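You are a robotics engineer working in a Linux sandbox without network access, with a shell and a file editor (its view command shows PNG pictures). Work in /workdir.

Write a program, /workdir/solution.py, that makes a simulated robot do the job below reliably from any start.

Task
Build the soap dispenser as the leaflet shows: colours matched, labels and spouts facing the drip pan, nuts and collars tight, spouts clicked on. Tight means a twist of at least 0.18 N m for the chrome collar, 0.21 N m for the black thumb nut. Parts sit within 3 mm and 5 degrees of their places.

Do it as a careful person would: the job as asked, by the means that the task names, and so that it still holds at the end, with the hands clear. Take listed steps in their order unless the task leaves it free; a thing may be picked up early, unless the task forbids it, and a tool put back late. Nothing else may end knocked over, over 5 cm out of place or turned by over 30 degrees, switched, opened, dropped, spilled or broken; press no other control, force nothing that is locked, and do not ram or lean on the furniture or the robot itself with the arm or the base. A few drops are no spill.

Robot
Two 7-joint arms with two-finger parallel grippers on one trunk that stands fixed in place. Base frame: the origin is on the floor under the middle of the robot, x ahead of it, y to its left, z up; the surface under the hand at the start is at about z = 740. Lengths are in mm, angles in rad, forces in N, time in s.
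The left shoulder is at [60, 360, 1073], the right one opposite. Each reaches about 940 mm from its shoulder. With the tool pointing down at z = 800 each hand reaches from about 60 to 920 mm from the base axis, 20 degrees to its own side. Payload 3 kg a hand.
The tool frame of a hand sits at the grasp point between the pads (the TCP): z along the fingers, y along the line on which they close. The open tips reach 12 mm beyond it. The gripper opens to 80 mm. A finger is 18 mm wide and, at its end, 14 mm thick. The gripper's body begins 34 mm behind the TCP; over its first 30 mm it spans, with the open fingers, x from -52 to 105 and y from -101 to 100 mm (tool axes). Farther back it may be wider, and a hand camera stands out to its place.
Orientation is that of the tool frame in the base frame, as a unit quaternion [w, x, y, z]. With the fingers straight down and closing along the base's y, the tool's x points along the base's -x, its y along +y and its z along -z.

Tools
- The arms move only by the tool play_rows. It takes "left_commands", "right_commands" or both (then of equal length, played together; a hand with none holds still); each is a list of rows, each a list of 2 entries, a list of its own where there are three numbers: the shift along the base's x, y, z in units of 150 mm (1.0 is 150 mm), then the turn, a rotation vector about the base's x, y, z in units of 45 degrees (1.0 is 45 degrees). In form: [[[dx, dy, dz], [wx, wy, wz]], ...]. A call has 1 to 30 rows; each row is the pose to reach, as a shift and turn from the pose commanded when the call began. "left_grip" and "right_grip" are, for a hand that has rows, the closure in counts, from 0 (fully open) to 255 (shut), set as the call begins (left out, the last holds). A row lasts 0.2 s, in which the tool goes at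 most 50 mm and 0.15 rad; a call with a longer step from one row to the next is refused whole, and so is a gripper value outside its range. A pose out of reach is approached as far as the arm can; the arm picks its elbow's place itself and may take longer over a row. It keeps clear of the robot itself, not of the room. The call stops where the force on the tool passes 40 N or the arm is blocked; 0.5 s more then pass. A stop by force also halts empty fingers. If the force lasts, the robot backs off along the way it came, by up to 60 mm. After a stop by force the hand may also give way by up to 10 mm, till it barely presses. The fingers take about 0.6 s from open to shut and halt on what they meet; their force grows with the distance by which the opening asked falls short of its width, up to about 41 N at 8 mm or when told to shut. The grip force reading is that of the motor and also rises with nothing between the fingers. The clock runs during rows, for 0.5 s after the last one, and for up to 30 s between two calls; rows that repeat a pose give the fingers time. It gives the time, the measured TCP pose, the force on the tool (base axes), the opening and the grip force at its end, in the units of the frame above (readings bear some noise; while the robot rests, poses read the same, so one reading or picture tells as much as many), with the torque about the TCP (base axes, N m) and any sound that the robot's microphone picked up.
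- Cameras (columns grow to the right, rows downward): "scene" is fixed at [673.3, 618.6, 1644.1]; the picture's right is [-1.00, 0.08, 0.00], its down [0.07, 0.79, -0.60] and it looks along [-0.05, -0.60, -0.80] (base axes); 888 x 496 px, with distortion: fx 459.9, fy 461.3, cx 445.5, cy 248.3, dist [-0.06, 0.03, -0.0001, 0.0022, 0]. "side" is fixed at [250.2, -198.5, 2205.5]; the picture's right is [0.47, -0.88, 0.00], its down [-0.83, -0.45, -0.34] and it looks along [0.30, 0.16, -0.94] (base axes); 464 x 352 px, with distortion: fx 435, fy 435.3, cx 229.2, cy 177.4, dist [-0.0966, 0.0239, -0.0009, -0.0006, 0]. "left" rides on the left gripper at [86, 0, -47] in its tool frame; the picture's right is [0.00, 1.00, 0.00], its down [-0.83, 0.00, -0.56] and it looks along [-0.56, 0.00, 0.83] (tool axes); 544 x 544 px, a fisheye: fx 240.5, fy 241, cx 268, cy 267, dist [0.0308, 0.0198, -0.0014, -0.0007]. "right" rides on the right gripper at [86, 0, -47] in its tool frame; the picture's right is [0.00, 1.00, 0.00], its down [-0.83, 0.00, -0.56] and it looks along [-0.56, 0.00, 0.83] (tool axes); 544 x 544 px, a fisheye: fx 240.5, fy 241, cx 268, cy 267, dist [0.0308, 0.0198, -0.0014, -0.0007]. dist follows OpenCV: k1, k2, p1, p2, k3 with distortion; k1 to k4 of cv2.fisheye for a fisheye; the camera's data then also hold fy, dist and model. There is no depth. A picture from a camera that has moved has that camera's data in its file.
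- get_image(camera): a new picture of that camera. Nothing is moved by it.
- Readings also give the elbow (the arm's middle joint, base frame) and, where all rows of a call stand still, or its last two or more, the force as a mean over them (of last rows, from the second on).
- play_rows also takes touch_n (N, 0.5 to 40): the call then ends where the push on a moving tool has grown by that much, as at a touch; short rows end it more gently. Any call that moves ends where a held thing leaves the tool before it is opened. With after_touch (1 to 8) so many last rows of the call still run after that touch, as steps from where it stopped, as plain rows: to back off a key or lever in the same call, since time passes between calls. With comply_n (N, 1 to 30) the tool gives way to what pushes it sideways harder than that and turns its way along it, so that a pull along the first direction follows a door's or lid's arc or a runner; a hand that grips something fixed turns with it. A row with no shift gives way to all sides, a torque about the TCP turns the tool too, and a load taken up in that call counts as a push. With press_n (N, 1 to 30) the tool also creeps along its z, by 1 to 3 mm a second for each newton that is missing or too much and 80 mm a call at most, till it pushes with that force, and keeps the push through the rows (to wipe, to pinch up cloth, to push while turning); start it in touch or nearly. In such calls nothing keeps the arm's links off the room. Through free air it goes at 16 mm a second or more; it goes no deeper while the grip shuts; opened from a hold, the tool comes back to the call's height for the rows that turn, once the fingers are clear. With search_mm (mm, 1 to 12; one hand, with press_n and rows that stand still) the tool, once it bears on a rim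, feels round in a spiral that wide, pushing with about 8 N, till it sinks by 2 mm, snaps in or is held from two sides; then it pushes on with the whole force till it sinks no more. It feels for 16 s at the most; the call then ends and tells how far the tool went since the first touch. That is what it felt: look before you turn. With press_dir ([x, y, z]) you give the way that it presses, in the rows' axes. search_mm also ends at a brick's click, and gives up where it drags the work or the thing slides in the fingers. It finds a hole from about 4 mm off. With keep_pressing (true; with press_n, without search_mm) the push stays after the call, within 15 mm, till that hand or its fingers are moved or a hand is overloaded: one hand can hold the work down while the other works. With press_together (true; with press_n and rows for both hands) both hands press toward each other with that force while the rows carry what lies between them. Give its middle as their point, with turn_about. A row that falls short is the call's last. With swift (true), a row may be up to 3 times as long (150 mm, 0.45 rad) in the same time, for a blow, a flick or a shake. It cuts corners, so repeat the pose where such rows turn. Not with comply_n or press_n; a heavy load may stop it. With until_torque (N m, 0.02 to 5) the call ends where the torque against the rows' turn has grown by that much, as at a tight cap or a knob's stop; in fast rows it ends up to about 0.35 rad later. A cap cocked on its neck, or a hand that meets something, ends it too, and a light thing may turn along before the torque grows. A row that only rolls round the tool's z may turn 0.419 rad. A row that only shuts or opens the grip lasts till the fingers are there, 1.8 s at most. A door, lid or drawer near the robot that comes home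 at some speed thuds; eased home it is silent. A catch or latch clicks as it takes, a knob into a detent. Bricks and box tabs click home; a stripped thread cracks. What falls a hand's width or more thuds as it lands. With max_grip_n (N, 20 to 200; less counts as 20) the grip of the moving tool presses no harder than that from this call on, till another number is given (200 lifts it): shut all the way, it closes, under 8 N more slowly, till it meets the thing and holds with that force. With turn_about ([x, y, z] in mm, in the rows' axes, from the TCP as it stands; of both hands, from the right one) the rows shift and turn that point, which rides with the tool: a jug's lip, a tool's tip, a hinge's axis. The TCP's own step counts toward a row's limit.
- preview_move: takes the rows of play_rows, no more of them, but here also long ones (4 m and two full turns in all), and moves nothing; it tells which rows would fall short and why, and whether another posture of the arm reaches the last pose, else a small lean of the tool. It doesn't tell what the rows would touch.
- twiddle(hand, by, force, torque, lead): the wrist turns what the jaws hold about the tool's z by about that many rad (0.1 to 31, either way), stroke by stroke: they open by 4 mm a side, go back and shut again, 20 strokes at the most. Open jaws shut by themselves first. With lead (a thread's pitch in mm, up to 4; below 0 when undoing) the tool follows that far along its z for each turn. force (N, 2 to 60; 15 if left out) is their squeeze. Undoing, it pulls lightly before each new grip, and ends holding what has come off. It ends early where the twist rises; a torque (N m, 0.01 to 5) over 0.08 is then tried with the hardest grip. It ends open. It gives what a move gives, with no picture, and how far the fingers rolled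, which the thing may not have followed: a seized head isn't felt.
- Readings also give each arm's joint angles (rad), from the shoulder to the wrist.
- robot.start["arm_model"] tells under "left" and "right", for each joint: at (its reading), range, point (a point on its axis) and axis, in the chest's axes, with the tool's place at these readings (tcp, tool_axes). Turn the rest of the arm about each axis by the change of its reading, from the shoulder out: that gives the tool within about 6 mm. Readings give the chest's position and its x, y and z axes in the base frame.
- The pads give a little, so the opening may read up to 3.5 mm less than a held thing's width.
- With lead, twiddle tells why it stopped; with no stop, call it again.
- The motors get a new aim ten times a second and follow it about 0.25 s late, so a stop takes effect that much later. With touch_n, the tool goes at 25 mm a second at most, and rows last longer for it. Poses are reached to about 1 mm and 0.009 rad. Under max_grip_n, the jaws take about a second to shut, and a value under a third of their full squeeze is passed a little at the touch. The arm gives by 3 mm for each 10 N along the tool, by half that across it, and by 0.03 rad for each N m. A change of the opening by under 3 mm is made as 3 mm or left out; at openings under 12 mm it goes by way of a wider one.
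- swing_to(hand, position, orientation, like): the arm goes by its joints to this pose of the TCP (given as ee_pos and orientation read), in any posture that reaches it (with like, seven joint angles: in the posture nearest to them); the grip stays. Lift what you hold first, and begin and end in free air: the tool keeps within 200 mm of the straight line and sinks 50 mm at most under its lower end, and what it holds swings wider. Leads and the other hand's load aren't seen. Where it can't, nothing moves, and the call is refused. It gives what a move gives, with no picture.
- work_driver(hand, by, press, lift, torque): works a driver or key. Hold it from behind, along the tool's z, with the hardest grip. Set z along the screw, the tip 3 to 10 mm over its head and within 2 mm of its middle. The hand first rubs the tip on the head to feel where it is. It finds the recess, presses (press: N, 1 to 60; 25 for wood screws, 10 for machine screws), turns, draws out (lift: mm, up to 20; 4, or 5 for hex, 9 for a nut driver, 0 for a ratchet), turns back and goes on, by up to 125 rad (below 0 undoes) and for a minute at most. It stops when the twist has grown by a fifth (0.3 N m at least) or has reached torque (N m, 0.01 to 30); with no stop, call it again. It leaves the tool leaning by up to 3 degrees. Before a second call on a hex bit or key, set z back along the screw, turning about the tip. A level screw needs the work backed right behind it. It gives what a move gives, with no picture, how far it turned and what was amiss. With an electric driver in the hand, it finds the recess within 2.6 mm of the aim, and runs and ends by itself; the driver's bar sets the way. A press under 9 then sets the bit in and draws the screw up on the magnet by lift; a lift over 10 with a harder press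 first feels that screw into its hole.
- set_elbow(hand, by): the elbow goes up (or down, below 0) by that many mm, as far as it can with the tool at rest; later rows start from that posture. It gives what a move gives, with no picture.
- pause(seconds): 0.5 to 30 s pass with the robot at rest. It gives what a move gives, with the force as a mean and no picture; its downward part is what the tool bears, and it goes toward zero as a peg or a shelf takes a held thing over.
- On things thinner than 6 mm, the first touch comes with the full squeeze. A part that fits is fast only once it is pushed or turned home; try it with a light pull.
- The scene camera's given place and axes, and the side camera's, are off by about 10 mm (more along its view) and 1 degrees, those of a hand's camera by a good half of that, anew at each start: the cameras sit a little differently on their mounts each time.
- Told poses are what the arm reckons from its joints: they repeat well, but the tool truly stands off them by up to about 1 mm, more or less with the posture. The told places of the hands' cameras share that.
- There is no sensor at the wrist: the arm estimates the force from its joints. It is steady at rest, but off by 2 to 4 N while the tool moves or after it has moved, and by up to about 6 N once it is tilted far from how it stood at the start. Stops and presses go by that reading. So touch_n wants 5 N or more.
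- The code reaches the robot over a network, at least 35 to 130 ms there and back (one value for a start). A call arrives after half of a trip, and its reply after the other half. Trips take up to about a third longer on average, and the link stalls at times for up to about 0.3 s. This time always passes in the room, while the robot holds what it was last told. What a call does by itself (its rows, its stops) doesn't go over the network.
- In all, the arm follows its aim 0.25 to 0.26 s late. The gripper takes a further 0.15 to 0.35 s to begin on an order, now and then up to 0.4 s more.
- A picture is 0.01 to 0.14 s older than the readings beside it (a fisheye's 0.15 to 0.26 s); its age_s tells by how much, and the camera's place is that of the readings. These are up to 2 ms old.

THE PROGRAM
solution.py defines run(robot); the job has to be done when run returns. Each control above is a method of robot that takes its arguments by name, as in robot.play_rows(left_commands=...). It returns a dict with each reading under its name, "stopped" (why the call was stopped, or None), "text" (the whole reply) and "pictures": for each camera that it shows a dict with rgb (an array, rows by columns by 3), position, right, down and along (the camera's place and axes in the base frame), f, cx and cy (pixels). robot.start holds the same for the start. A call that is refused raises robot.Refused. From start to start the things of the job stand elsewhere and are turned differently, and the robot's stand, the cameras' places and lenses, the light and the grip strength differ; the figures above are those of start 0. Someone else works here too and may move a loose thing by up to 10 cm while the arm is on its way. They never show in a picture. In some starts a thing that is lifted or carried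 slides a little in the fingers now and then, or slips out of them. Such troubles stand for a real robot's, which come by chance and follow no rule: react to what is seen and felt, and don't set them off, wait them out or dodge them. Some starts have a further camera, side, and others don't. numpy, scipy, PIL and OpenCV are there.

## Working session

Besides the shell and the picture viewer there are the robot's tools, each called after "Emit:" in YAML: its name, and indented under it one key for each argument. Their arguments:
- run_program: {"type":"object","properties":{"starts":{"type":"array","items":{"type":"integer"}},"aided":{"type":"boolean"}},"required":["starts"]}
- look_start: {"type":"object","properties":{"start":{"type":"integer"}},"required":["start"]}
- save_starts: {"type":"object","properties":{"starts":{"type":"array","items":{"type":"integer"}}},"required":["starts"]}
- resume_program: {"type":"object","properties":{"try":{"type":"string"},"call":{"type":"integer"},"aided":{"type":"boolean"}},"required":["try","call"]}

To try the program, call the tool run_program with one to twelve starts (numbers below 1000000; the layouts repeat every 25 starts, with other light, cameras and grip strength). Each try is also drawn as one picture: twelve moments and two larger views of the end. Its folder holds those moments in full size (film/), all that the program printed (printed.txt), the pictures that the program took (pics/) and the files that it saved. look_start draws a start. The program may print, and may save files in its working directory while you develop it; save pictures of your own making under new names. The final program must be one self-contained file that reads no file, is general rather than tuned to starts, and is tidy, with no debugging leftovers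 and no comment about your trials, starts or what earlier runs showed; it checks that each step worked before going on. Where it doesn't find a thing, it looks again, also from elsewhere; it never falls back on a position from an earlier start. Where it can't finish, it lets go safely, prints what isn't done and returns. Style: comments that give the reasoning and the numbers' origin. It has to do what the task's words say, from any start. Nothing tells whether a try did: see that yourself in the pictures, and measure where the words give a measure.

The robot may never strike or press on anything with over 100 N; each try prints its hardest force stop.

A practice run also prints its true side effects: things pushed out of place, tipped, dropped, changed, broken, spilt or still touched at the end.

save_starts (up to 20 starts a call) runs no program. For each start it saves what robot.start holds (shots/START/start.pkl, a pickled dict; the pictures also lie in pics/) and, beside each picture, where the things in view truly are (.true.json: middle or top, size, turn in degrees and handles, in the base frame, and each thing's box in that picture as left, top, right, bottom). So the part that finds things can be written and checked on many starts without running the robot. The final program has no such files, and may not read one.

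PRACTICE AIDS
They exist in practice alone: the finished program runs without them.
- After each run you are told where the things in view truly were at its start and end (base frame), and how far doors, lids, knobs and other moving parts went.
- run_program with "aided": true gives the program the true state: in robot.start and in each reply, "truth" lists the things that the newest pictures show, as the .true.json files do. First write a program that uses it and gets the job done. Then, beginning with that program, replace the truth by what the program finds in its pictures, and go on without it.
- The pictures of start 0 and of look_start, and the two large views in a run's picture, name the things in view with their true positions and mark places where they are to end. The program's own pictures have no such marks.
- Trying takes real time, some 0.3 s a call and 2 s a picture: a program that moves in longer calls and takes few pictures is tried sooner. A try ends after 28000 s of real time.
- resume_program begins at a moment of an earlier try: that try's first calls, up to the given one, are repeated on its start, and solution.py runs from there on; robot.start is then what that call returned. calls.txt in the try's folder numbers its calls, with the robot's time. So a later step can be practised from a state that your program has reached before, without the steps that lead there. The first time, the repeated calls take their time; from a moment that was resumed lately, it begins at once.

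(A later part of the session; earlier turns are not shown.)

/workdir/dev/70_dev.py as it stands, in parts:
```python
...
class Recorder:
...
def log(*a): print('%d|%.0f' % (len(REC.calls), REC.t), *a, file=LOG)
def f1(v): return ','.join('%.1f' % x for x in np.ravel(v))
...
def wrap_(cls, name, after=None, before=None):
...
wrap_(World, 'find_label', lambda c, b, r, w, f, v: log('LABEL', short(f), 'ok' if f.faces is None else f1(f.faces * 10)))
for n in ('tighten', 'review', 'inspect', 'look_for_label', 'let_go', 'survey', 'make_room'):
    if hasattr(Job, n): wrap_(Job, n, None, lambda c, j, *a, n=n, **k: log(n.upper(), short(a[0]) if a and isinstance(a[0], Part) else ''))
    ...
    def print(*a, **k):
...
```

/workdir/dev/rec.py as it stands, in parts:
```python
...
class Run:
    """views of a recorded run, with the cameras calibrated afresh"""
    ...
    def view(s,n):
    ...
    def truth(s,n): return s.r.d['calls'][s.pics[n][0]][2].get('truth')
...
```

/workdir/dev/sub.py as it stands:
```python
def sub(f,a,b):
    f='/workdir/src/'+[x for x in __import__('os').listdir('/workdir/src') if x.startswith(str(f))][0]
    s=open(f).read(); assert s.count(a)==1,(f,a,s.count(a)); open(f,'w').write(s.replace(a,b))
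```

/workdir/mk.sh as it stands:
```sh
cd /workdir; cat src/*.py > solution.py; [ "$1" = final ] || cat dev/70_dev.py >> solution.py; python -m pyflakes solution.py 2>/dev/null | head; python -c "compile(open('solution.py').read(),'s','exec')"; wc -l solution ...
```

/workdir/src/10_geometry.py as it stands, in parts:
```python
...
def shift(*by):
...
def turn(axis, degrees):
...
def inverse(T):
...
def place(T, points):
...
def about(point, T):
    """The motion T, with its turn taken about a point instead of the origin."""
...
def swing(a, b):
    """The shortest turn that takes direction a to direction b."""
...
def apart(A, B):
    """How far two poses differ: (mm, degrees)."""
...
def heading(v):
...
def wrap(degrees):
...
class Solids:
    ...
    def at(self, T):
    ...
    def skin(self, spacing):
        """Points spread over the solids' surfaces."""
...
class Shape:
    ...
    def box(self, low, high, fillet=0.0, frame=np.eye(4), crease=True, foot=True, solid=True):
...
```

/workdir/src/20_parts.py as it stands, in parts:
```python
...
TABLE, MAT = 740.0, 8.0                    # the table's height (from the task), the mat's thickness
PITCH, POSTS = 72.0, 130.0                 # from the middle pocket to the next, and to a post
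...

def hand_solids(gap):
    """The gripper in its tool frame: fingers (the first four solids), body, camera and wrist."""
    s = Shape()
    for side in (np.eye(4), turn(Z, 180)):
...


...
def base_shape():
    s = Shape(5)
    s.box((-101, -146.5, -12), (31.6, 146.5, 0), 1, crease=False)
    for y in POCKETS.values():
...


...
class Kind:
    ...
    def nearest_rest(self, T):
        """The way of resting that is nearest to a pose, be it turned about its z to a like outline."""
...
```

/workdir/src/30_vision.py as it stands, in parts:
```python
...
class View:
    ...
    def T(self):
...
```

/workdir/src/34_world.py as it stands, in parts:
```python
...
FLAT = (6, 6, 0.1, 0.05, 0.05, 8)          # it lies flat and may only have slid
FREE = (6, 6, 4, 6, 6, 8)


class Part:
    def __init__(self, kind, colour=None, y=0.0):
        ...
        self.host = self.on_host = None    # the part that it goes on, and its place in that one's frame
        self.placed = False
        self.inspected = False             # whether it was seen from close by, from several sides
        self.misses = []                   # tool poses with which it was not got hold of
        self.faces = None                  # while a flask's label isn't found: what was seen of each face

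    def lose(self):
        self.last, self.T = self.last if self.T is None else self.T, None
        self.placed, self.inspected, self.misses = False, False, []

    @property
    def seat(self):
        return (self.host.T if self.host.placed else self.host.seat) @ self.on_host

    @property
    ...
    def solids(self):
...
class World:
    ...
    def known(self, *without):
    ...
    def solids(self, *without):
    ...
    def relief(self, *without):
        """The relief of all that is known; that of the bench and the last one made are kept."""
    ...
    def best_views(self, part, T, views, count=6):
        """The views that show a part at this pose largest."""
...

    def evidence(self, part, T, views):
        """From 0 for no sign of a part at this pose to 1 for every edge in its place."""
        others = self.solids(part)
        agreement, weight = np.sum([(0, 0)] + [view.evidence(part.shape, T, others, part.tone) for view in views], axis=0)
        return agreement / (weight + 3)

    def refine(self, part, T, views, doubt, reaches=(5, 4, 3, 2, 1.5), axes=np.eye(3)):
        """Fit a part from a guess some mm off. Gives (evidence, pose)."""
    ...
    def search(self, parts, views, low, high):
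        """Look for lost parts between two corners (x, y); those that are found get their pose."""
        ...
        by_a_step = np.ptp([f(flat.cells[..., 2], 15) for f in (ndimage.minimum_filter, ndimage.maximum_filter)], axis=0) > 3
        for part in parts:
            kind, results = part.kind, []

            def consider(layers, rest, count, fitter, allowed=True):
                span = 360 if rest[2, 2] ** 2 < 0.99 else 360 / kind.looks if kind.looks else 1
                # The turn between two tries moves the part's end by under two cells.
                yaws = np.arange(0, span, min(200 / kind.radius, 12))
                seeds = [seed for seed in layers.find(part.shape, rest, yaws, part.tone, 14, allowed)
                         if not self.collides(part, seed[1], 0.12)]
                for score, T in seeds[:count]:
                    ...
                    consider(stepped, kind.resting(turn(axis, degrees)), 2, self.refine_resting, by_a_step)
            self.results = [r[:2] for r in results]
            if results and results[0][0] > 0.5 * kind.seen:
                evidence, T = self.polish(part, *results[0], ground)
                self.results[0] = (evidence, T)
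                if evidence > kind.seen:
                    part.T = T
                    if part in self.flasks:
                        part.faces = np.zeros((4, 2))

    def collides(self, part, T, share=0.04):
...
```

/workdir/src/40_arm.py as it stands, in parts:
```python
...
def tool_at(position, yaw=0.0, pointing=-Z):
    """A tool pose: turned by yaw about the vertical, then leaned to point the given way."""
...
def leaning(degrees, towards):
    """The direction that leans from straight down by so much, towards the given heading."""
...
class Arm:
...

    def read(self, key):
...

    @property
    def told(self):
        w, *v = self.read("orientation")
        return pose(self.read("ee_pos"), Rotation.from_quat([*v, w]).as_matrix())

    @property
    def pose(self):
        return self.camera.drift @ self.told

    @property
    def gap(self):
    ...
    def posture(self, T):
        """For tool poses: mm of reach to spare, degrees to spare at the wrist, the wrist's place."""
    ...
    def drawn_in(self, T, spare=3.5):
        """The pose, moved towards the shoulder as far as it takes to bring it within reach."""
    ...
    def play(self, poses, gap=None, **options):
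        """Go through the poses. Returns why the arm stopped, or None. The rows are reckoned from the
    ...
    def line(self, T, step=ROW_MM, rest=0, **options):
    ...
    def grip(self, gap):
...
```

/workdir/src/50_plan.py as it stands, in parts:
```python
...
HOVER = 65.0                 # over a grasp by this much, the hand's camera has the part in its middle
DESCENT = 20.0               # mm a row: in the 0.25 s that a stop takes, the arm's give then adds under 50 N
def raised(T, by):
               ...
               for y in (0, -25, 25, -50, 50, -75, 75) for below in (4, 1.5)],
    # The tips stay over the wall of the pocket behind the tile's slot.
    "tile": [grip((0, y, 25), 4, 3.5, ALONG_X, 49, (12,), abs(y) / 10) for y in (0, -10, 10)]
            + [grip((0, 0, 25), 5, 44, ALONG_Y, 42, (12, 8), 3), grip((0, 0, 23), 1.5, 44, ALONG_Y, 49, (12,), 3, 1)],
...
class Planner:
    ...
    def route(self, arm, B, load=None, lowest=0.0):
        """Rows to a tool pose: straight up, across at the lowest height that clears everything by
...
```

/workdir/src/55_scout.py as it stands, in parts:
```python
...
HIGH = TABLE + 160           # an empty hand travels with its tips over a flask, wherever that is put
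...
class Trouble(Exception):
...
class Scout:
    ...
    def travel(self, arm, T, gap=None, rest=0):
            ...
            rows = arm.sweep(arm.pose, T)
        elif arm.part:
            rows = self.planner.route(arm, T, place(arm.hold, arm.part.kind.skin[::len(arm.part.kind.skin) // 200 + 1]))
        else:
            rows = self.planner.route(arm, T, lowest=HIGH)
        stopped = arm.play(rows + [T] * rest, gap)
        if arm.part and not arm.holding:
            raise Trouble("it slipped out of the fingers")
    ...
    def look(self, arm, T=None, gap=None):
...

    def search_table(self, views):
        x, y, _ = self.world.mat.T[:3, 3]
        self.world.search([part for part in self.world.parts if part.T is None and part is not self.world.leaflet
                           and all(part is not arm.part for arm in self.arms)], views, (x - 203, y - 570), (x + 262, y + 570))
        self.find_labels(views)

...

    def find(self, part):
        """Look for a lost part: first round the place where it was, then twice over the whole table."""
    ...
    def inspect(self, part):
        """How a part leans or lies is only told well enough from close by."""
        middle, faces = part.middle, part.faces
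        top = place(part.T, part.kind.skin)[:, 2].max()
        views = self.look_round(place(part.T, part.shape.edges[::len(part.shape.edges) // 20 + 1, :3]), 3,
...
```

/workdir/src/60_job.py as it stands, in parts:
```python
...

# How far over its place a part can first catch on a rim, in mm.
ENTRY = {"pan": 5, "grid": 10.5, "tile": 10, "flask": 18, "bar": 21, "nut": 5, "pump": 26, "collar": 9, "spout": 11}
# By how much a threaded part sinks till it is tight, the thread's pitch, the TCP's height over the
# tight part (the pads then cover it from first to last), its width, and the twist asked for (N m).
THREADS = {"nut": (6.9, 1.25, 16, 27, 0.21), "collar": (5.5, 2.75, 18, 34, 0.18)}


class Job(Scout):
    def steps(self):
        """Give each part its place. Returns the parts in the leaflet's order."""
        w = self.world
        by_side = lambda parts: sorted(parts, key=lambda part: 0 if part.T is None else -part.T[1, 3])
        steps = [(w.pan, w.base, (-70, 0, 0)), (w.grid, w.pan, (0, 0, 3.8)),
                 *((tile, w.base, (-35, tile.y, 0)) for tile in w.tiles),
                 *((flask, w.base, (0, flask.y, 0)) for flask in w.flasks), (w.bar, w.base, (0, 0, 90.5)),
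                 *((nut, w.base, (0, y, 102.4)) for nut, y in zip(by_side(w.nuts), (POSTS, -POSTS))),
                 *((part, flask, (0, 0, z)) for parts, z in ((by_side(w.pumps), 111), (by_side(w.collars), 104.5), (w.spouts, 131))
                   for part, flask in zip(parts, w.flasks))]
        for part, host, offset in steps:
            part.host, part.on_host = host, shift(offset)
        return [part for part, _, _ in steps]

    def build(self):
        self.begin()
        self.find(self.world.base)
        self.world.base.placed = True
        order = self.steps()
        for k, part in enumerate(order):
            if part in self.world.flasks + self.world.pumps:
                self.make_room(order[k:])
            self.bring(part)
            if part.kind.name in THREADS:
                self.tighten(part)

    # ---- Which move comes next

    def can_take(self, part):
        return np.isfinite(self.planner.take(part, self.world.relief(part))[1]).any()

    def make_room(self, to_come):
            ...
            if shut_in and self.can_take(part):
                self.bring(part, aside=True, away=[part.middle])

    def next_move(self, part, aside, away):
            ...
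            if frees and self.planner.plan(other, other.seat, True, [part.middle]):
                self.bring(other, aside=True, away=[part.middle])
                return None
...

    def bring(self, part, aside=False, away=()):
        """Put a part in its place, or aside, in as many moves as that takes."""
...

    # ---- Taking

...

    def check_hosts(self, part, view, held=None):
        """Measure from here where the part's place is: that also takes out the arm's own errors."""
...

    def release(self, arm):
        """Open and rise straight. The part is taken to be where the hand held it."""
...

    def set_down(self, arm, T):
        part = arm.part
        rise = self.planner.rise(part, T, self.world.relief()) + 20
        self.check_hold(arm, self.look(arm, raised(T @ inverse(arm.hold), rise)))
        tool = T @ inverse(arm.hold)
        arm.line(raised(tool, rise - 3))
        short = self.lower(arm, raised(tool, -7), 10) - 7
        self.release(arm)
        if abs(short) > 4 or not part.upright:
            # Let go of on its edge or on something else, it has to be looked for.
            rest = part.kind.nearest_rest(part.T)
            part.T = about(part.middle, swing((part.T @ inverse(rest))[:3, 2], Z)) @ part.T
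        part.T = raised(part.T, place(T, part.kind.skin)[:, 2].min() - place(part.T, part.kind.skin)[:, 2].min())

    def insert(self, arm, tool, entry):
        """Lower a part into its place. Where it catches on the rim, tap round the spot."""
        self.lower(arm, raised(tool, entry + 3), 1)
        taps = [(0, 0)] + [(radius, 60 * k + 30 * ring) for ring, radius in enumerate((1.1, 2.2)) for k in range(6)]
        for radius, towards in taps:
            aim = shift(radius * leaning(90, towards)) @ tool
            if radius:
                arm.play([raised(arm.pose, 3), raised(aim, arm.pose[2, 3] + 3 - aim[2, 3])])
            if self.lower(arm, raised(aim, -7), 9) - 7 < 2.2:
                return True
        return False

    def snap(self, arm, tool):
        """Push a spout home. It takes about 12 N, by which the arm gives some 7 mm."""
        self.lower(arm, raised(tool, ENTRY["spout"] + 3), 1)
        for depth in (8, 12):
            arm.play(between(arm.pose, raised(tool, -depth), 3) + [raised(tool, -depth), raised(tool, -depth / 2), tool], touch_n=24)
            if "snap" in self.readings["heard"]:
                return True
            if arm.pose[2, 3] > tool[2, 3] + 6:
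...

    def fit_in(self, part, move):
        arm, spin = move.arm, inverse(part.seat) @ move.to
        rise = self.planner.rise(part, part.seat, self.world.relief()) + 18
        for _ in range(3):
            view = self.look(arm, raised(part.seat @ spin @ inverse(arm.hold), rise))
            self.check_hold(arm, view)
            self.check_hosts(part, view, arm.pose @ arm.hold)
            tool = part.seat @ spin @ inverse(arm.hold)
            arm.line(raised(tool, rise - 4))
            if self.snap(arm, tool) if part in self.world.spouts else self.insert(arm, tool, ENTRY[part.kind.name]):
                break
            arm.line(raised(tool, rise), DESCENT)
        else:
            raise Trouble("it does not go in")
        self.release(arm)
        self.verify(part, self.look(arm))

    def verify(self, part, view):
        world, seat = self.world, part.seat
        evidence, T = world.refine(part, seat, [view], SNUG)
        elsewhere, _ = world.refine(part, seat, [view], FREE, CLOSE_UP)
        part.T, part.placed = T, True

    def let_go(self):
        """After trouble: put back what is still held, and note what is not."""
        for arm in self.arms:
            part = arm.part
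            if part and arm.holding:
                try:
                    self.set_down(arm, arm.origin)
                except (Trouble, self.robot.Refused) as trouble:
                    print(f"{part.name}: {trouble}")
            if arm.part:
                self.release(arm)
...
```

```bash
cd /workdir && python - <<'E'
exec(open('/workdir/dev/rec.py').read())
R=Run('016_start2'); seen={}
for n in range(0,30):
    for t in R.truth(n) or []: seen.setdefault(t['name'],t)
for k,t in seen.items(): print(k,{a:b for a,b in t.items() if a not in('name','box')})
E
ls runs/016_start2; cat runs/016_start2/*.txt | grep -i -m5 "base\|stand\b" | cut -c1-200
```

```text
white drip pan {'centre': [600.0, -23.0, 755.0], 'size': [190.0, 47.0, 14.0], 'yaw': -101.0, 'tilt': 0, 'foot_top_z': [748.0, 762.0]}
steel grid {'centre': [665.0, -323.0, 758.0], 'size': [182.0, 39.0, 20.0], 'yaw': 82.0, 'tilt': 0, 'foot_top_z': [748.0, 768.0]}
green flask {'centre': [855.0, 186.0, 803.0], 'size': [48.0, 48.0, 111.0], 'yaw': 128.0, 'tilt': 0, 'foot_top_z': [748.0, 859.0]}
green name tile {'centre': [628.0, 285.0, 762.0], 'size': [44.0, 4.0, 28.0], 'yaw': -90.0, 'tilt': 0, 'foot_top_z': [748.0, 776.0]}
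white pump {'centre': [858.0, -290.0, 812.0], 'size': [24.0, 24.0, 121.0], 'yaw': -90.0, 'tilt': 0, 'foot_top_z': [752.0, 873.0]}
orange flask {'centre': [800.0, 312.0, 803.0], 'size': [48.0, 48.0, 111.0], 'yaw': 163.0, 'tilt': 0, 'foot_top_z': [748.0, 859.0]}
orange name tile {'centre': [628.0, 145.0, 762.0], 'size': [44.0, 4.0, 28.0], 'yaw': -90.0, 'tilt': 0, 'foot_top_z': [748.0, 776.0]}
purple flask {'centre': [958.0, 297.0, 795.0], 'size': [48.0, 48.0, 111.0], 'yaw': -84.0, 'tilt': 0, 'foot_top_z': [740.0, 851.0]}
purple name tile {'centre': [628.0, 215.0, 762.0], 'size': [44.0, 4.0, 28.0], 'yaw': -90.0, 'tilt': 0, 'foot_top_z': [748.0, 776.0]}
steel locking bar {'centre': [871.0, -60.0, 762.0], 'size': [290.0, 42.0, 5.0], 'yaw': -90.0, 'tilt': 0, 'foot_top_z': [760.0, 765.0]}
chrome collar {'centre': [773.0, 150.0, 757.0], 'size': [34.0, 34.0, 18.0], 'yaw': -90.0, 'tilt': 0, 'foot_top_z': [748.0, 766.0]}
green spout {'centre': [771.0, -359.0, 759.0], 'size': [24.0, 70.0, 23.0], 'yaw': 38.0, 'tilt': 0, 'foot_top_z': [748.0, 771.0]}
orange spout {'centre': [750.0, -275.0, 759.0], 'size': [24.0, 70.0, 23.0], 'yaw': -90.0, 'tilt': 0, 'foot_top_z': [748.0, 771.0]}
cal.pkl
calls.txt
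film
film.png
log.txt
pics
printed.txt
rec.pkl
solution.py
39|57   fit begin base e0.62 d 0.1,-0.0,0.0 r -0.0,-0.0,0.0  pic 17
47|101   fit check_hosts base e0.60 d 0.2,3.4,0.1 r 0.0,-0.0,-0.4  pic 19
91|150   fit check_hosts base e0.60 d 0.0,-0.5,0.0 r 0.0,-0.0,0.1  pic 20
135|198   fit check_hosts base e0.58 d -0.0,0.1,0.0 r 0.0,-0.0,-0.1  pic 21
190|264   fit check_hosts base e0.59 d 0.1,0.6,0.1 r 0.0,-0.0,-0.1  pic 24
```

```bash
cd /workdir && python - <<'E'
import sys; sys.path.insert(0,'dev')
from sub import sub
sub(20,'s.box((-101, -146.5, -12), (31.6, 146.5, 0), 1, crease=False)','s.box((-100.4, -146.2, -12), (31.1, 146.2, 0), 1, crease=False)')
sub(50,'"tile": [grip((0, y, 25), 4, 3.5,','"tile": [grip((0, y, 25.5), 3.5, 3.5,')
sub(50,"# The tips stay over the wall of the pocket behind the tile's slot.","# The tips stay over the lip of the pocket behind the tile's slot.")
sub(34,'''    def evidence(self, part, T, views):
        """From 0 for no sign of a part at this pose to 1 for every edge in its place."""
        others = self.solids(part)
        agreement, weight = np.sum([(0, 0)] + [view.evidence(part.shape, T, others, part.tone) for view in views], axis=0)
        return agreement / (weight + 3)
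''','''    def witness(self, part, T, views):
        """From 0 for no sign of a part at this pose to 1 for every edge in its place; and how much
        of its edges is in view, in points as seen from 200 mm."""
        others = self.solids(part)
        agreement, weight = np.sum([(0, 0)] + [view.evidence(part.shape, T, others, part.tone) for view in views], axis=0)
        return agreement / (weight + 3), weight

    def evidence(self, part, T, views):
        return self.witness(part, T, views)[0]
''')
sub(34,'''    @property
    def upright(self):''','''    @property
    def sits(self):
        """Whether it is in its place as nearly as pictures tell; a thread may still be undone."""
        seat, fold = self.seat, self.kind.fold
        x, y, z = place(inverse(seat), self.T[:3, 3])
        yaw = wrap(fold * heading((inverse(seat) @ self.T)[:3, 0])) / max(fold, 1)
        return self.upright and np.hypot(x, y) < 2.5 and -2.5 - self.thread < z < 2.5 and abs(yaw) < 4 and self.faces is None

    @property
    def upright(self):''')
sub(34,'''        self.placed = False
        self.inspected''','''        self.placed = False
        self.thread = 0.0                  # how far it has yet to be screwed down
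        self.inspected''')
sub(34,'''            self.results = [r[:2] for r in results]
''','')
sub(34,'''                self.results[0] = (evidence, T)
''','')
E
cat > /tmp/new_review.py <<'E'
    def review(self, point):
        """Look at all that is within reach of a drop or of someone's 10 cm from a point. What is
        no longer where it was is searched for there, with all else that is missing."""
        world = self.world
        spots = np.array([(point[0] + x, point[1] + y, 0) for x in range(-120, 121, 40) for y in range(-120, 121, 40)], float)
        spots[:, 2] = world.relief().at(spots) + 8
        views = self.look_round(spots[spots[:, 2] > TABLE], 5, (HIGH, HIGH + 45))
        for part in world.known(world.leaflet):
            if np.linalg.norm((part.middle - point)[:2]) < 120 + part.kind.radius and not part.placed:
                self.confirm(part, views, FLAT)
        world.search([part for part in self.missing() if part.last is not None], views, point[:2] - 200, point[:2] + 200)
        self.find_labels(views)
E
```

```text
(no output)
```

```bash
cd /workdir && python - <<'E'
import sys; sys.path.insert(0,'dev')
from sub import sub
sub(34,'''        self.placed = False
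        self.thread = 0.0                  # how far it has yet to be screwed down
''','''        self.placed = self.tight = False
        self.thread = THREADS[kind].sink if kind in THREADS else 0.0
''')
sub(34,'''        self.placed, self.inspected, self.misses = False, False, []

    @property
    def seat(self):
        return (self.host.T if self.host.placed else self.host.seat) @ self.on_host
''','''        self.placed, self.tight, self.inspected, self.misses = False, False, False, []

    @property
    def done(self):
        return self.placed and (self.tight or not self.thread)

    @property
    def seat(self):
        """Its place; until it is tight, on top of its thread."""
        host = self.host.T if self.host.placed else self.host.seat
        return host @ self.on_host @ shift(0, 0, 0 if self.tight else self.thread)
''')
sub(34,'''FREE = (6, 6, 4, 6, 6, 8)
''','''FREE = (6, 6, 4, 6, 6, 8)
SNUG = (1.2, 1.2, 0.3, 0.3, 0.3, 1.5)      # it sits in its place, which leaves it a little play
''')
sub(34,'''        for part in parts:
            kind, results = part.kind, []

''','''        for part in parts:
            kind, results = part.kind, []
            if part.last is not None and part.host and part.host.placed and (near := self.best_views(part, part.seat, views)):
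                evidence, T = self.refine(part, part.seat, near, FREE)
                if evidence > kind.seen + 0.1:                   # it is in its place, or caught on it
                    part.find(T)
                    continue

''')
sub(34,'''                if evidence > kind.seen:
                    part.T = T
                    if part in self.flasks:
                        part.faces = np.zeros((4, 2))
''','''                if evidence > kind.seen:
                    part.find(T)
''')
sub(34,'''    def lose(self):''','''    def find(self, T):
        self.T, self.faces = T, np.zeros((4, 2)) if self.kind.name == "flask" else None

    def lose(self):''')
sub(20,'''

def hand_solids(gap):''','''
# By how much a threaded part sinks till it is tight, the thread's pitch, the TCP's height over the
# tight part (the pads then cover it from first to last), its width, and the twist asked for (N m).
THREADS = {"nut": types.SimpleNamespace(sink=6.9, pitch=1.25, height=9.1, width=27, twist=0.21),
           "collar": types.SimpleNamespace(sink=5.5, pitch=2.75, height=12.5, width=34, twist=0.18)}


def hand_solids(gap):''')
s=open('src/55_scout.py').read()
a=s.index('    def review(self'); b=s.index('    def find(self, part)')
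s=s[:a]+'''    def review(self, point):
        """Look at all that is within reach of a drop or of someone's 10 cm from a point. What is
        no longer where it was is searched for there, with all else that is missing."""
        world = self.world
        spots = np.array([(point[0] + x, point[1] + y, 0) for x in range(-120, 121, 40) for y in range(-120, 121, 40)], float)
        spots[:, 2] = world.relief().at(spots) + 8
        views = self.look_round(spots[spots[:, 2] > TABLE], 5, (HIGH, HIGH + 45))
        self.confirm([part for part in world.known() if np.linalg.norm((part.middle - point)[:2]) < 120 + part.kind.radius], views)
        world.search([part for part in self.missing() if part.last is not None], views, point[:2] - 200, point[:2] + 200)
        self.find_labels(views)

    def confirm(self, parts, views):
        """Fit parts anew. Those count as lost whose place is well in view and bears no sign of them."""
        world = self.world
        for part in parts:
            near = world.best_views(part, part.T, views)
            if near and part not in (world.base, world.leaflet):
                evidence, T = world.refine(part, part.T, near, SNUG if part.placed else FLAT)
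                if evidence > part.kind.seen:
                    part.T = T
                elif evidence < (0.4 if part.placed else 0.8) * part.kind.seen and world.witness(part, T, near)[1] > 30:
                    part.lose()

    def measure_hosts(self, part):
        """Measure from several sides where the base stands, and the part on it that this one goes on."""
        world, base = self.world, self.world.base
        points = place(base.T, base.shape.edges[::10, :3])
        views = self.look_round(np.vstack([points, place(part.seat, part.shape.edges[::10, :3])]), 4, (HIGH, HIGH + 45), without=base)
        evidence, T = world.refine(base, base.T, views, FLAT, CLOSE_UP)
        if evidence < base.kind.seen:
            # What stands on the base is left out of the search for it, and then moved with it.
            before = {other: other.T for other in world.known() if other.placed}
            for other in before:
                other.T = None
            world.search([base], self.survey(), points.mean(0)[:2] - 280, points.mean(0)[:2] + 280)
            T = base.T
            for other in before:
                other.T = before[other]
            if T is None:
                raise Trouble("the base is nowhere to be seen")
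        world.move(base, T)
        if part.host is not base:
            world.move(part.host, world.refine(part.host, part.host.T, views, SNUG)[1])

'''+s[b:]
open('src/55_scout.py','w').write(s)
sub(55,'''    def search_table(self, views):
        x, y, _ = self.world.mat.T[:3, 3]
        self.world.search([part for part in self.world.parts if part.T is None and part is not self.world.leaflet
                           and all(part is not arm.part for arm in self.arms)], views, (x - 203, y - 570), (x + 262, y + 570))
''','''    def missing(self):
        return [part for part in self.world.parts
                if part.T is None and part not in (self.world.leaflet, *(arm.part for arm in self.arms))]

    def search_table(self, views):
        x, y, _ = self.world.mat.T[:3, 3]
        self.world.search(self.missing(), views, (x - 203, y - 570), (x + 262, y + 570))
''')
sub(55,'''        elif arm.part:
            rows = self.planner.route(arm, T, place(arm.hold, arm.part.kind.skin[::len(arm.part.kind.skin) // 200 + 1]))
''','''        elif arm.part:
            # A load is carried low, unless something whose place isn't known may be in its way.
            load = place(arm.hold, arm.part.kind.skin[::len(arm.part.kind.skin) // 200 + 1])
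            hanging = -(load @ T[2, :3]).min()
            rows = self.planner.route(arm, T, load, HIGH - 30 + hanging if self.missing() else 0)
''')
sub(55,'''        middle, faces = part.middle, part.faces
''','''        middle = part.middle
''')

s=open('src/60_job.py').read()
a=s.index('SNUG = '); b=s.index('    # ---- Which move comes next')
s=s[:a]+'''
# How far over its place a part can first catch on a rim, in mm.
ENTRY = {"pan": 5, "grid": 10.5, "tile": 10, "flask": 21, "bar": 21, "nut": 5, "pump": 26, "collar": 9, "spout": 11}


class Job(Scout):
    def steps(self):
        """Give each part its place. Returns the parts in the leaflet's order."""
        w = self.world
        by_side = lambda parts: sorted(parts, key=lambda part: 0 if part.T is None else -part.T[1, 3])
        steps = [(w.pan, w.base, (-70, 0, 0)), (w.grid, w.pan, (0, 0, 3.8)),
                 *((tile, w.base, (-35, tile.y, 0)) for tile in w.tiles),
                 *((flask, w.base, (0, flask.y, 0)) for flask in w.flasks), (w.bar, w.base, (0, 0, 90.5)),
                 *((nut, w.base, (0, y, 95.5)) for nut, y in zip(by_side(w.nuts), (POSTS, -POSTS))),
                 *((part, flask, (0, 0, z)) for parts, z in ((by_side(w.pumps), 111), (by_side(w.collars), 99), (w.spouts, 131))
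                   for part, flask in zip(parts, w.flasks))]
        for part, host, offset in steps:
            part.host, part.on_host = host, shift(offset)
        return [part for part, _, _ in steps]

    def build(self):
        world = self.world
        self.begin()
        self.find(world.base)
        world.base.placed = True
        order = self.steps()
        # The step that is due is always the first one not done, so what gets knocked out is put back.
        for _ in range(len(order) + 6):
            to_come = [part for part in order if not part.done]
            if to_come:
                self.bring(to_come[0], to_come)
            else:
                points = np.concatenate([place(part.T, part.shape.edges[::len(part.shape.edges) // 4, :3]) for part in order])
                self.confirm(order, self.look_round(points, 4, (HIGH + 45, HIGH + 90)))
                if all(part.done for part in order):
                    return

'''+s[b:]
a=s.index('    def bring(self'); b=s.index('    # ---- Taking')
s=s[:a]+'''    def bring(self, part, to_come=(), away=None):
        """Put a part in its place and make it fast, in as many moves as that takes. Given a point
        to keep away from, only set it aside."""
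        aside, troubles = away is not None, 0
        for _ in range(18):
            try:
                self.find(part)
                if not part.upright and not part.inspected:
                    self.inspect(part)
                if part.faces is not None and not aside:
                    self.look_for_label(part)
                part.placed = part.placed or part.sits
                if part.done:
                    return
                if part.placed:
                    self.tighten(part)
                    continue
                if part.kind.name in ("flask", "pump"):          # these are what gets in the hand's way
                    self.make_room(to_come)
                # What leans is set on its foot first, and so is a flask whose label is still hidden.
                by_the_mat = aside or part.faces is not None or (part.kind.stands and not part.upright)
                move = self.next_move(part, by_the_mat, [away] if aside else [])
                if move and self.approach(part, move):
                    self.pick(part, move)
                    if move.final:
                        self.fit_in(part, move)
                    else:
                        self.set_down(move.arm, move.to)
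                        if aside:
                            return
            except (Trouble, self.robot.Refused) as trouble:
                print(f"{part.name}: {trouble}")
                self.let_go()
                troubles += 1
                if troubles == 6:
                    break
        raise Trouble(f"the {part.name} could not be put in its place")

'''+s[b:]
s=s.replace("self.bring(part, aside=True, away=[part.middle])","self.bring(part, away=part.middle)").replace("self.bring(other, aside=True, away=[part.middle])","self.bring(other, away=part.middle)")
a=s.index('    def check_hosts'); b=s.index('    def release')
s=s[:a]+'''    def check_host(self, part, view, held=None):
        """Whether the place for a part is still where it was. One picture doesn't tell the base's
        place better than the survey did; but a flask or the pan has play, and is fitted anew."""
        world, before = self.world, part.T
        part.T = before if held is None else held               # what is held hides what is behind it
        if part.host is world.base:
            evidence = world.evidence(world.base, world.base.T, [view])
        else:
            evidence, T = world.refine(part.host, part.host.T, [view], (1, 1, 0.1, 0.1, 0.1, 1))
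            world.move(part.host, T if evidence > part.host.kind.seen else part.host.T)
        part.T = before
        return evidence > 0.15

'''+s[b:]
a=s.index('    def set_down'); b=s.index('    def snap')
s=s[:a]+'''    def set_down(self, arm, T):
        part = arm.part
        rise = self.planner.rise(part, T, self.world.relief()) + 20
        self.check_hold(arm, self.look(arm, raised(T @ inverse(arm.hold), rise)))
        tool = T @ inverse(arm.hold)
        arm.line(raised(tool, rise - 3))
        if T[2, 2] > 0.99 and not part.kind.stands:              # back into its holder
            self.insert(arm, tool, ENTRY[part.kind.name])
        else:
            self.lower(arm, raised(tool, -7), 10)
        short = arm.pose[2, 3] - tool[2, 3]
        self.release(arm)
        if abs(short) > 4 or not part.upright:
            # Let go of on its edge or on something else, it falls onto its nearest side.
            rest = part.kind.nearest_rest(part.T)
            part.T = about(part.middle, swing((part.T @ inverse(rest))[:3, 2], Z)) @ part.T
        part.T = raised(part.T, place(T, part.kind.skin)[:, 2].min() - place(part.T, part.kind.skin)[:, 2].min())

    def insert(self, arm, tool, entry):
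        """Lower a part into its place. Where it catches on the rim, tap round the spot. It is in
        once it is well under the rim: it may have slid down a few mm in the fingers."""
        self.lower(arm, raised(tool, entry + 3), 1)
        enough = 7 + min(entry / 2, 5)
        taps = [(0, 0)] + [(radius, 60 * k + 30 * ring) for ring, radius in enumerate((1.1, 2.2)) for k in range(6)]
        for radius, towards in taps:
            aim = shift(radius * leaning(90, towards)) @ tool
            if radius:
                arm.play([raised(arm.pose, 3), raised(aim, arm.pose[2, 3] + 3 - aim[2, 3])])
            if self.lower(arm, raised(aim, -7), 9) < enough:
                return True
        return False

'''+s[b:]
a=s.index('    def fit_in'); b=s.index('    def let_go')
s=s[:a]+'''    def fit_in(self, part, move):
        arm, spin = move.arm, inverse(part.seat) @ move.to
        rise = self.planner.rise(part, part.seat, self.world.relief()) + 18
        for attempt in range(3):
            if attempt:
                self.measure_hosts(part)
                if apart(part.seat @ spin, move.to)[0] > 8:
                    raise Trouble("the base has moved")
            view = self.look(arm, raised(part.seat @ spin @ inverse(arm.hold), rise))
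            self.check_hold(arm, view)
            if self.check_host(part, view, arm.pose @ arm.hold) or attempt:
                tool = part.seat @ spin @ inverse(arm.hold)
                arm.line(raised(tool, rise - 4))
                if self.snap(arm, tool) if part in self.world.spouts else self.insert(arm, tool, ENTRY[part.kind.name]):
                    self.release(arm)
                    return self.verify(part, self.look(arm))
                arm.line(raised(tool, rise), DESCENT)
        raise Trouble("it does not go in")

    def verify(self, part, view):
        """See that a part sits in its place: from over it and, where that leaves a doubt, from all round."""
        evidence, part.T = self.world.refine(part, part.seat, [view], SNUG)
        if evidence < 1.3 * part.kind.seen:
            tight = part.tight
            self.inspect(part)
            if part.faces is not None:
                self.look_for_label(part)
            if not part.sits:
                raise Trouble("it does not sit in its place")
            part.tight = tight
        part.placed = True

'''+s[b:]
open('src/60_job.py','w').write(s)
E
sed -n '/def tighten/,$p' src/60_job.py; grep -n "nut\|collar" dev/fake.py | head
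```

```text
    def tighten(self, part):
        """Turn a nut or a collar, stroke by stroke, until it holds against the fingers."""
        sink, pitch, height, width, wanted = THREADS[part.kind.name]
        aim = lambda: tool_at(place(part.seat, (0, 0, height - sink)))
        arm = max(self.arms, key=lambda arm: arm.posture(aim())[0])
        first = arm.side * np.degrees(arm.last_joint.mean()) + 125
        wound = lambda: aim() @ turn(Z, arm.twist(aim()) - first)
        self.check_hosts(part, self.look(arm, arm.drawn_in(raised(wound(), HOVER - 15)), width + 12))
        tool, turned, arm.width = wound(), 0.0, width
        if self.lower(arm, tool, 1.5) > 2.5:
            raise Trouble(f"the hand cannot get down to the {part.name}")
        roll = lambda a, b, step, **options: arm.play([tool @ turn(Z, d) for d in np.linspace(a, b, int(abs(b - a) / step) + 2)], **options)
        at = lambda: first - arm.twist(arm.pose)
        held = 0
        while turned < 360 * (sink / pitch + 2.5) and held < 2:
            if at() > 200:
                roll(at(), 0, 23)
            start = at()
            arm.grip(0)
            if not held:
                roll(start, 235, 20, until_torque=0.35)
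            roll(at(), at() + 12, 3, until_torque=0.6)
            turned += at() - start
            torque, joint = self.readings[f"{arm.name}_ft_torque"][2], arm.read("joint angles")[6]
            arm.grip(width + 10)
            twist = 0.25 * (torque - arm.read("ft_torque")[2]) + 0.75 * arm.side * (joint - arm.read("joint angles")[6]) / 0.03
            held = held + 1 if twist > 0.8 * wanted else 0
        arm.line(arm.drawn_in(raised(arm.pose, HOVER - 15)), DESCENT, rest=2)
        part.on_host = raised(part.on_host, -sink)
        self.verify(part, self.look(arm))


def run(robot):
    cv2.setNumThreads(1)
    job = Job(robot)
    try:
        job.build()
    except (Trouble, robot.Refused) as trouble:
        print(f"Stopped: {trouble}.")
        job.let_go()
    for arm in job.arms:
        job.park(arm)
    undone = [part.name for part in job.world.parts if not part.placed and part is not job.world.leaflet]
    print("Not done: " + ", ".join(undone) + "." if undone else "The dispenser is built.")
```

```bash
cd /workdir && python - <<'E'
import sys; sys.path.insert(0,'dev')
from sub import sub
sub(20,'height=9.1','height=16'); sub(20,'height=12.5','height=18')
s=open('src/60_job.py').read()
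a=s.index('    def tighten'); b=s.index('def run(robot)')
s=s[:a]+'''    def tighten(self, part):
        """Turn a nut or a collar, stroke by stroke, until it holds against the fingers."""
        thread = THREADS[part.kind.name]
        aim = tool_at(place(part.seat, (0, 0, thread.height - thread.sink)))
        arm = max(self.arms, key=lambda arm: arm.posture(aim)[0])
        first = arm.side * np.degrees(arm.last_joint.mean()) + 125
        tool = aim @ turn(Z, arm.twist(aim) - first)
        view = self.look(arm, arm.drawn_in(raised(tool, HOVER - 15)), thread.width + 12)
        evidence, part.T = self.world.refine(part, part.T, [view], SNUG)
        if self.lower(arm, tool, 1.5) > 2.5:
            arm.line(arm.drawn_in(raised(tool, HOVER - 15)), DESCENT)
            part.lose()
            raise Trouble("the hand cannot get down to it")
        roll = lambda a, b, step, **options: arm.play([tool @ turn(Z, d) for d in np.linspace(a, b, int(abs(b - a) / step) + 2)], **options)
        at = lambda: first - arm.twist(arm.pose)
        turned, held = 0.0, 0
        while turned < 360 * (thread.sink / thread.pitch + 2.5) and held < 2:
            if at() > 200:
                roll(at(), 0, 23)
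            start = at()
            arm.grip(0)
            if not held:
                roll(start, 235, 20, until_torque=0.35)
            roll(at(), at() + 12, 3, until_torque=0.6)
            turned += at() - start
            torque, joint = arm.read("ft_torque")[2], arm.read("joint angles")[6]
            arm.grip(thread.width + 10)
            twist = 0.25 * (torque - arm.read("ft_torque")[2]) + 0.75 * arm.side * (joint - arm.read("joint angles")[6]) / 0.03
            held = held + 1 if twist > 0.8 * thread.twist else 0
            log('TWIST %.0f %.2f' % (turned, twist))
        arm.line(arm.drawn_in(raised(arm.pose, HOVER - 15)), DESCENT, rest=2)
        part.tight = held == 2
        self.verify(part, self.look(arm))
        if not part.tight:
            raise Trouble("it does not get tight")


'''+s[b:]
s=s.replace("if not part.placed and part is not job.world.leaflet]","if not part.done and part is not job.world.leaflet]")
open('src/60_job.py','w').write(s)
sub(34,"-2.5 - self.thread < z < 2.5","-2.5 - self.thread * (not self.tight) < z < 2.5")
s=open('dev/70_dev.py').read()
s=s.replace("for n in ('tighten',","wrap_(World, 'witness', lambda c, b, r, w, p, *a: c != 'evidence' and log('  witness', short(p), f1(r)))\nwrap_(World, 'evidence', lambda c, b, r, w, p, *a: c == 'check_host' and log('  base e%.2f' % r))\nfor n in ('measure_hosts', 'tighten',")
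open('dev/70_dev.py','w').write(s)
E
cat dev/fake.py; bash mk.sh
```

```text
# kinematic stand-in: checks row limits, code paths and clearances; no vision
import sys,os; os.chdir('/workdir')
exec(open('/workdir/dev/env.py').read().replace('[1-5]*','[1-6]*'))
class Fake:
    class Refused(Exception): pass
    def __init__(s,i):
        s.start=pickle.load(open(f'shots/{i}/start.pkl','rb')); s.rd={k:v for k,v in s.start.items() if k.startswith(('left','right'))}; s.t=0; s.n=0; s.worst=(1e3,); s.turned=0
    def play_rows(s,**k):
        h='left' if 'left_commands' in k else 'right'; arm=s.job.arms[h=='right']; A=arm.told; prev=A; rows=k[h+'_commands']; assert len(rows)<=30; s.n+=1; s.t+=.6+.2*len(rows); stopped=None; heard=''
        fr=sys._getframe(2); names=[]
        while fr: names.append(fr.f_code.co_name); fr=fr.f_back
        gap=s.rd[h+'_finger_gap']
        if h+'_grip' in k: gap=80*(1-k[h+'_grip']/255); gap=arm.width-.5 if gap<1 else gap; s.t+=.5*(len(rows)==1)
        w=s.job.world; sol=w.solids() if w.mat.T is not None and 'travel' in names else None
        for d,r in rows:
            T=pose(A[:3,3]+150*np.array(d),screw(np.r_[0,0,0,np.array(r)*np.pi/4])[:3,:3]@A[:3,:3]); mm,dg=apart(prev,T)
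            if mm>50 or dg>(24 if 'tighten' in names and 'travel' not in names else 8.59): print('STEP',mm,dg,names[:4])
            l,g,_=arm.posture(T)
            if (l<2 or g<10) and w.mat.T is not None: print('REACH %.1f %.1f'%(l,g),T[:3,3].round(),names[:4]); break
            if sol is not None:
                P=place(T,hand_solids(gap).skin(12))
                if arm.part: P=np.r_[P,place(T@arm.hold,arm.part.kind.skin[::7])]
                s.worst=min(s.worst,(round(sol.distance(P).min(),1),s.n,names[2:4]))
            prev=T
        if 'touch_n' in k and 'lower' in names and ('set_down' in names or 'insert' in names) and fr_enough(sys._getframe(2))>5: T=raised(T,7); stopped='touch'
        if 'snap' in names: heard='snap'
        j=list(s.rd[h+'_joint angles']); 
        if 'tighten' in names and k.get(h+'_grip',255)<250 and 'travel' not in names:
            s.turned+=1
            if s.turned%4 in(3,0): j[6]-=arm.side*.012
        q=Rotation.from_matrix(T[:3,:3]).as_quat(); s.rd.update({h+'_ee_pos':list(T[:3,3]),h+'_orientation':[q[3],*q[:3]],h+'_finger_gap':gap,h+'_joint angles':j})
        return dict(s.rd,stopped=stopped,heard=heard)
def fr_enough(f): return f.f_locals.get('enough',0)
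def go(i):
    r=Fake(i); j=Job(r); r.job=j; w=j.world; c=pickle.load(open('dev/cal.pkl','rb'))[i]; rng=np.random.default_rng(i); t0=time.time(); ev=[]
    def begin():
        for a in j.arms: j.park(a)
        w.mat.T=c['mat']
        for p,T in zip(w.parts,pickle.load(open(f'dev/w{i}.pkl','rb'))): p.T=T
        for f in w.flasks: f.T=f.T@turn(Z,90*rng.integers(4))
    def look(arm,T=None,gap=None):
        if T is not None: j.park(j.arms[arm is j.arms[0]]); j.travel(arm,T,gap,rest=2)
        r.t+=.3
    j.begin=begin; j.look=look; w.refine=lambda p,T,*a:(1,T); w.evidence=lambda *a:1; j.inspect=lambda p:setattr(p,'inspected',True)
    pk=j.pick
    def pick(p,m): ev.append(p.kind.name[:3]+m.arm.name[0].upper()*1+'' +('' if m.final else '*')); pk(p,m)
    j.pick=pick
    try: j.build()
    except Trouble as e: print('STOP',e)
    print(i,'t %.0f calls %d cpu %.0f'%(r.t,r.n,time.time()-t0),r.worst,' '.join(e for e in ev if '*' in e),flush=True)
if __name__=='__main__':
    for a in sys.argv[1:]: go(int(a))
2147 solution.py
```

```bash
cd /workdir && python - <<'E'
import sys; sys.path.insert(0,'dev')
from sub import sub
sub(34,"self.placed, self.tight, self.inspected, self.misses = False, False, False, []","self.placed, self.inspected, self.misses = False, False, []")
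sub(60,'''                part.placed = part.placed or part.sits
''','''                part.placed = part.placed or part.sits
                part.tight = part.tight and part.placed
''')
sub(60,'''            tight = part.tight
''','')
sub(60,'''            part.tight = tight
''','')
s=open('dev/fake.py').read()
s=s.replace("j.begin=begin;","globals()['log']=lambda *a:None; j.look_round=lambda *a,**k:[]; j.begin=begin;")
open('dev/fake.py','w').write(s)
E
bash mk.sh; (python dev/fake.py 0 > /tmp/a1 2>&1 & python dev/fake.py 3 > /tmp/a2 2>&1; wait); tail -5 /tmp/a1 /tmp/a2
```

```text
2146 solution.py
tail: option used in invalid context -- 5
```

```bash
cat /tmp/a1 /tmp/a2 | tail -n 12
```

```text
0 t 838 calls 394 cpu 46 (np.float64(9.2), 33, ['fit_in', 'bring']) barR* flaL* colL* spoR* spoL*
3 t 790 calls 378 cpu 39 (np.float64(9.2), 31, ['fit_in', 'bring']) barR* flaL* nutL* colL*
```

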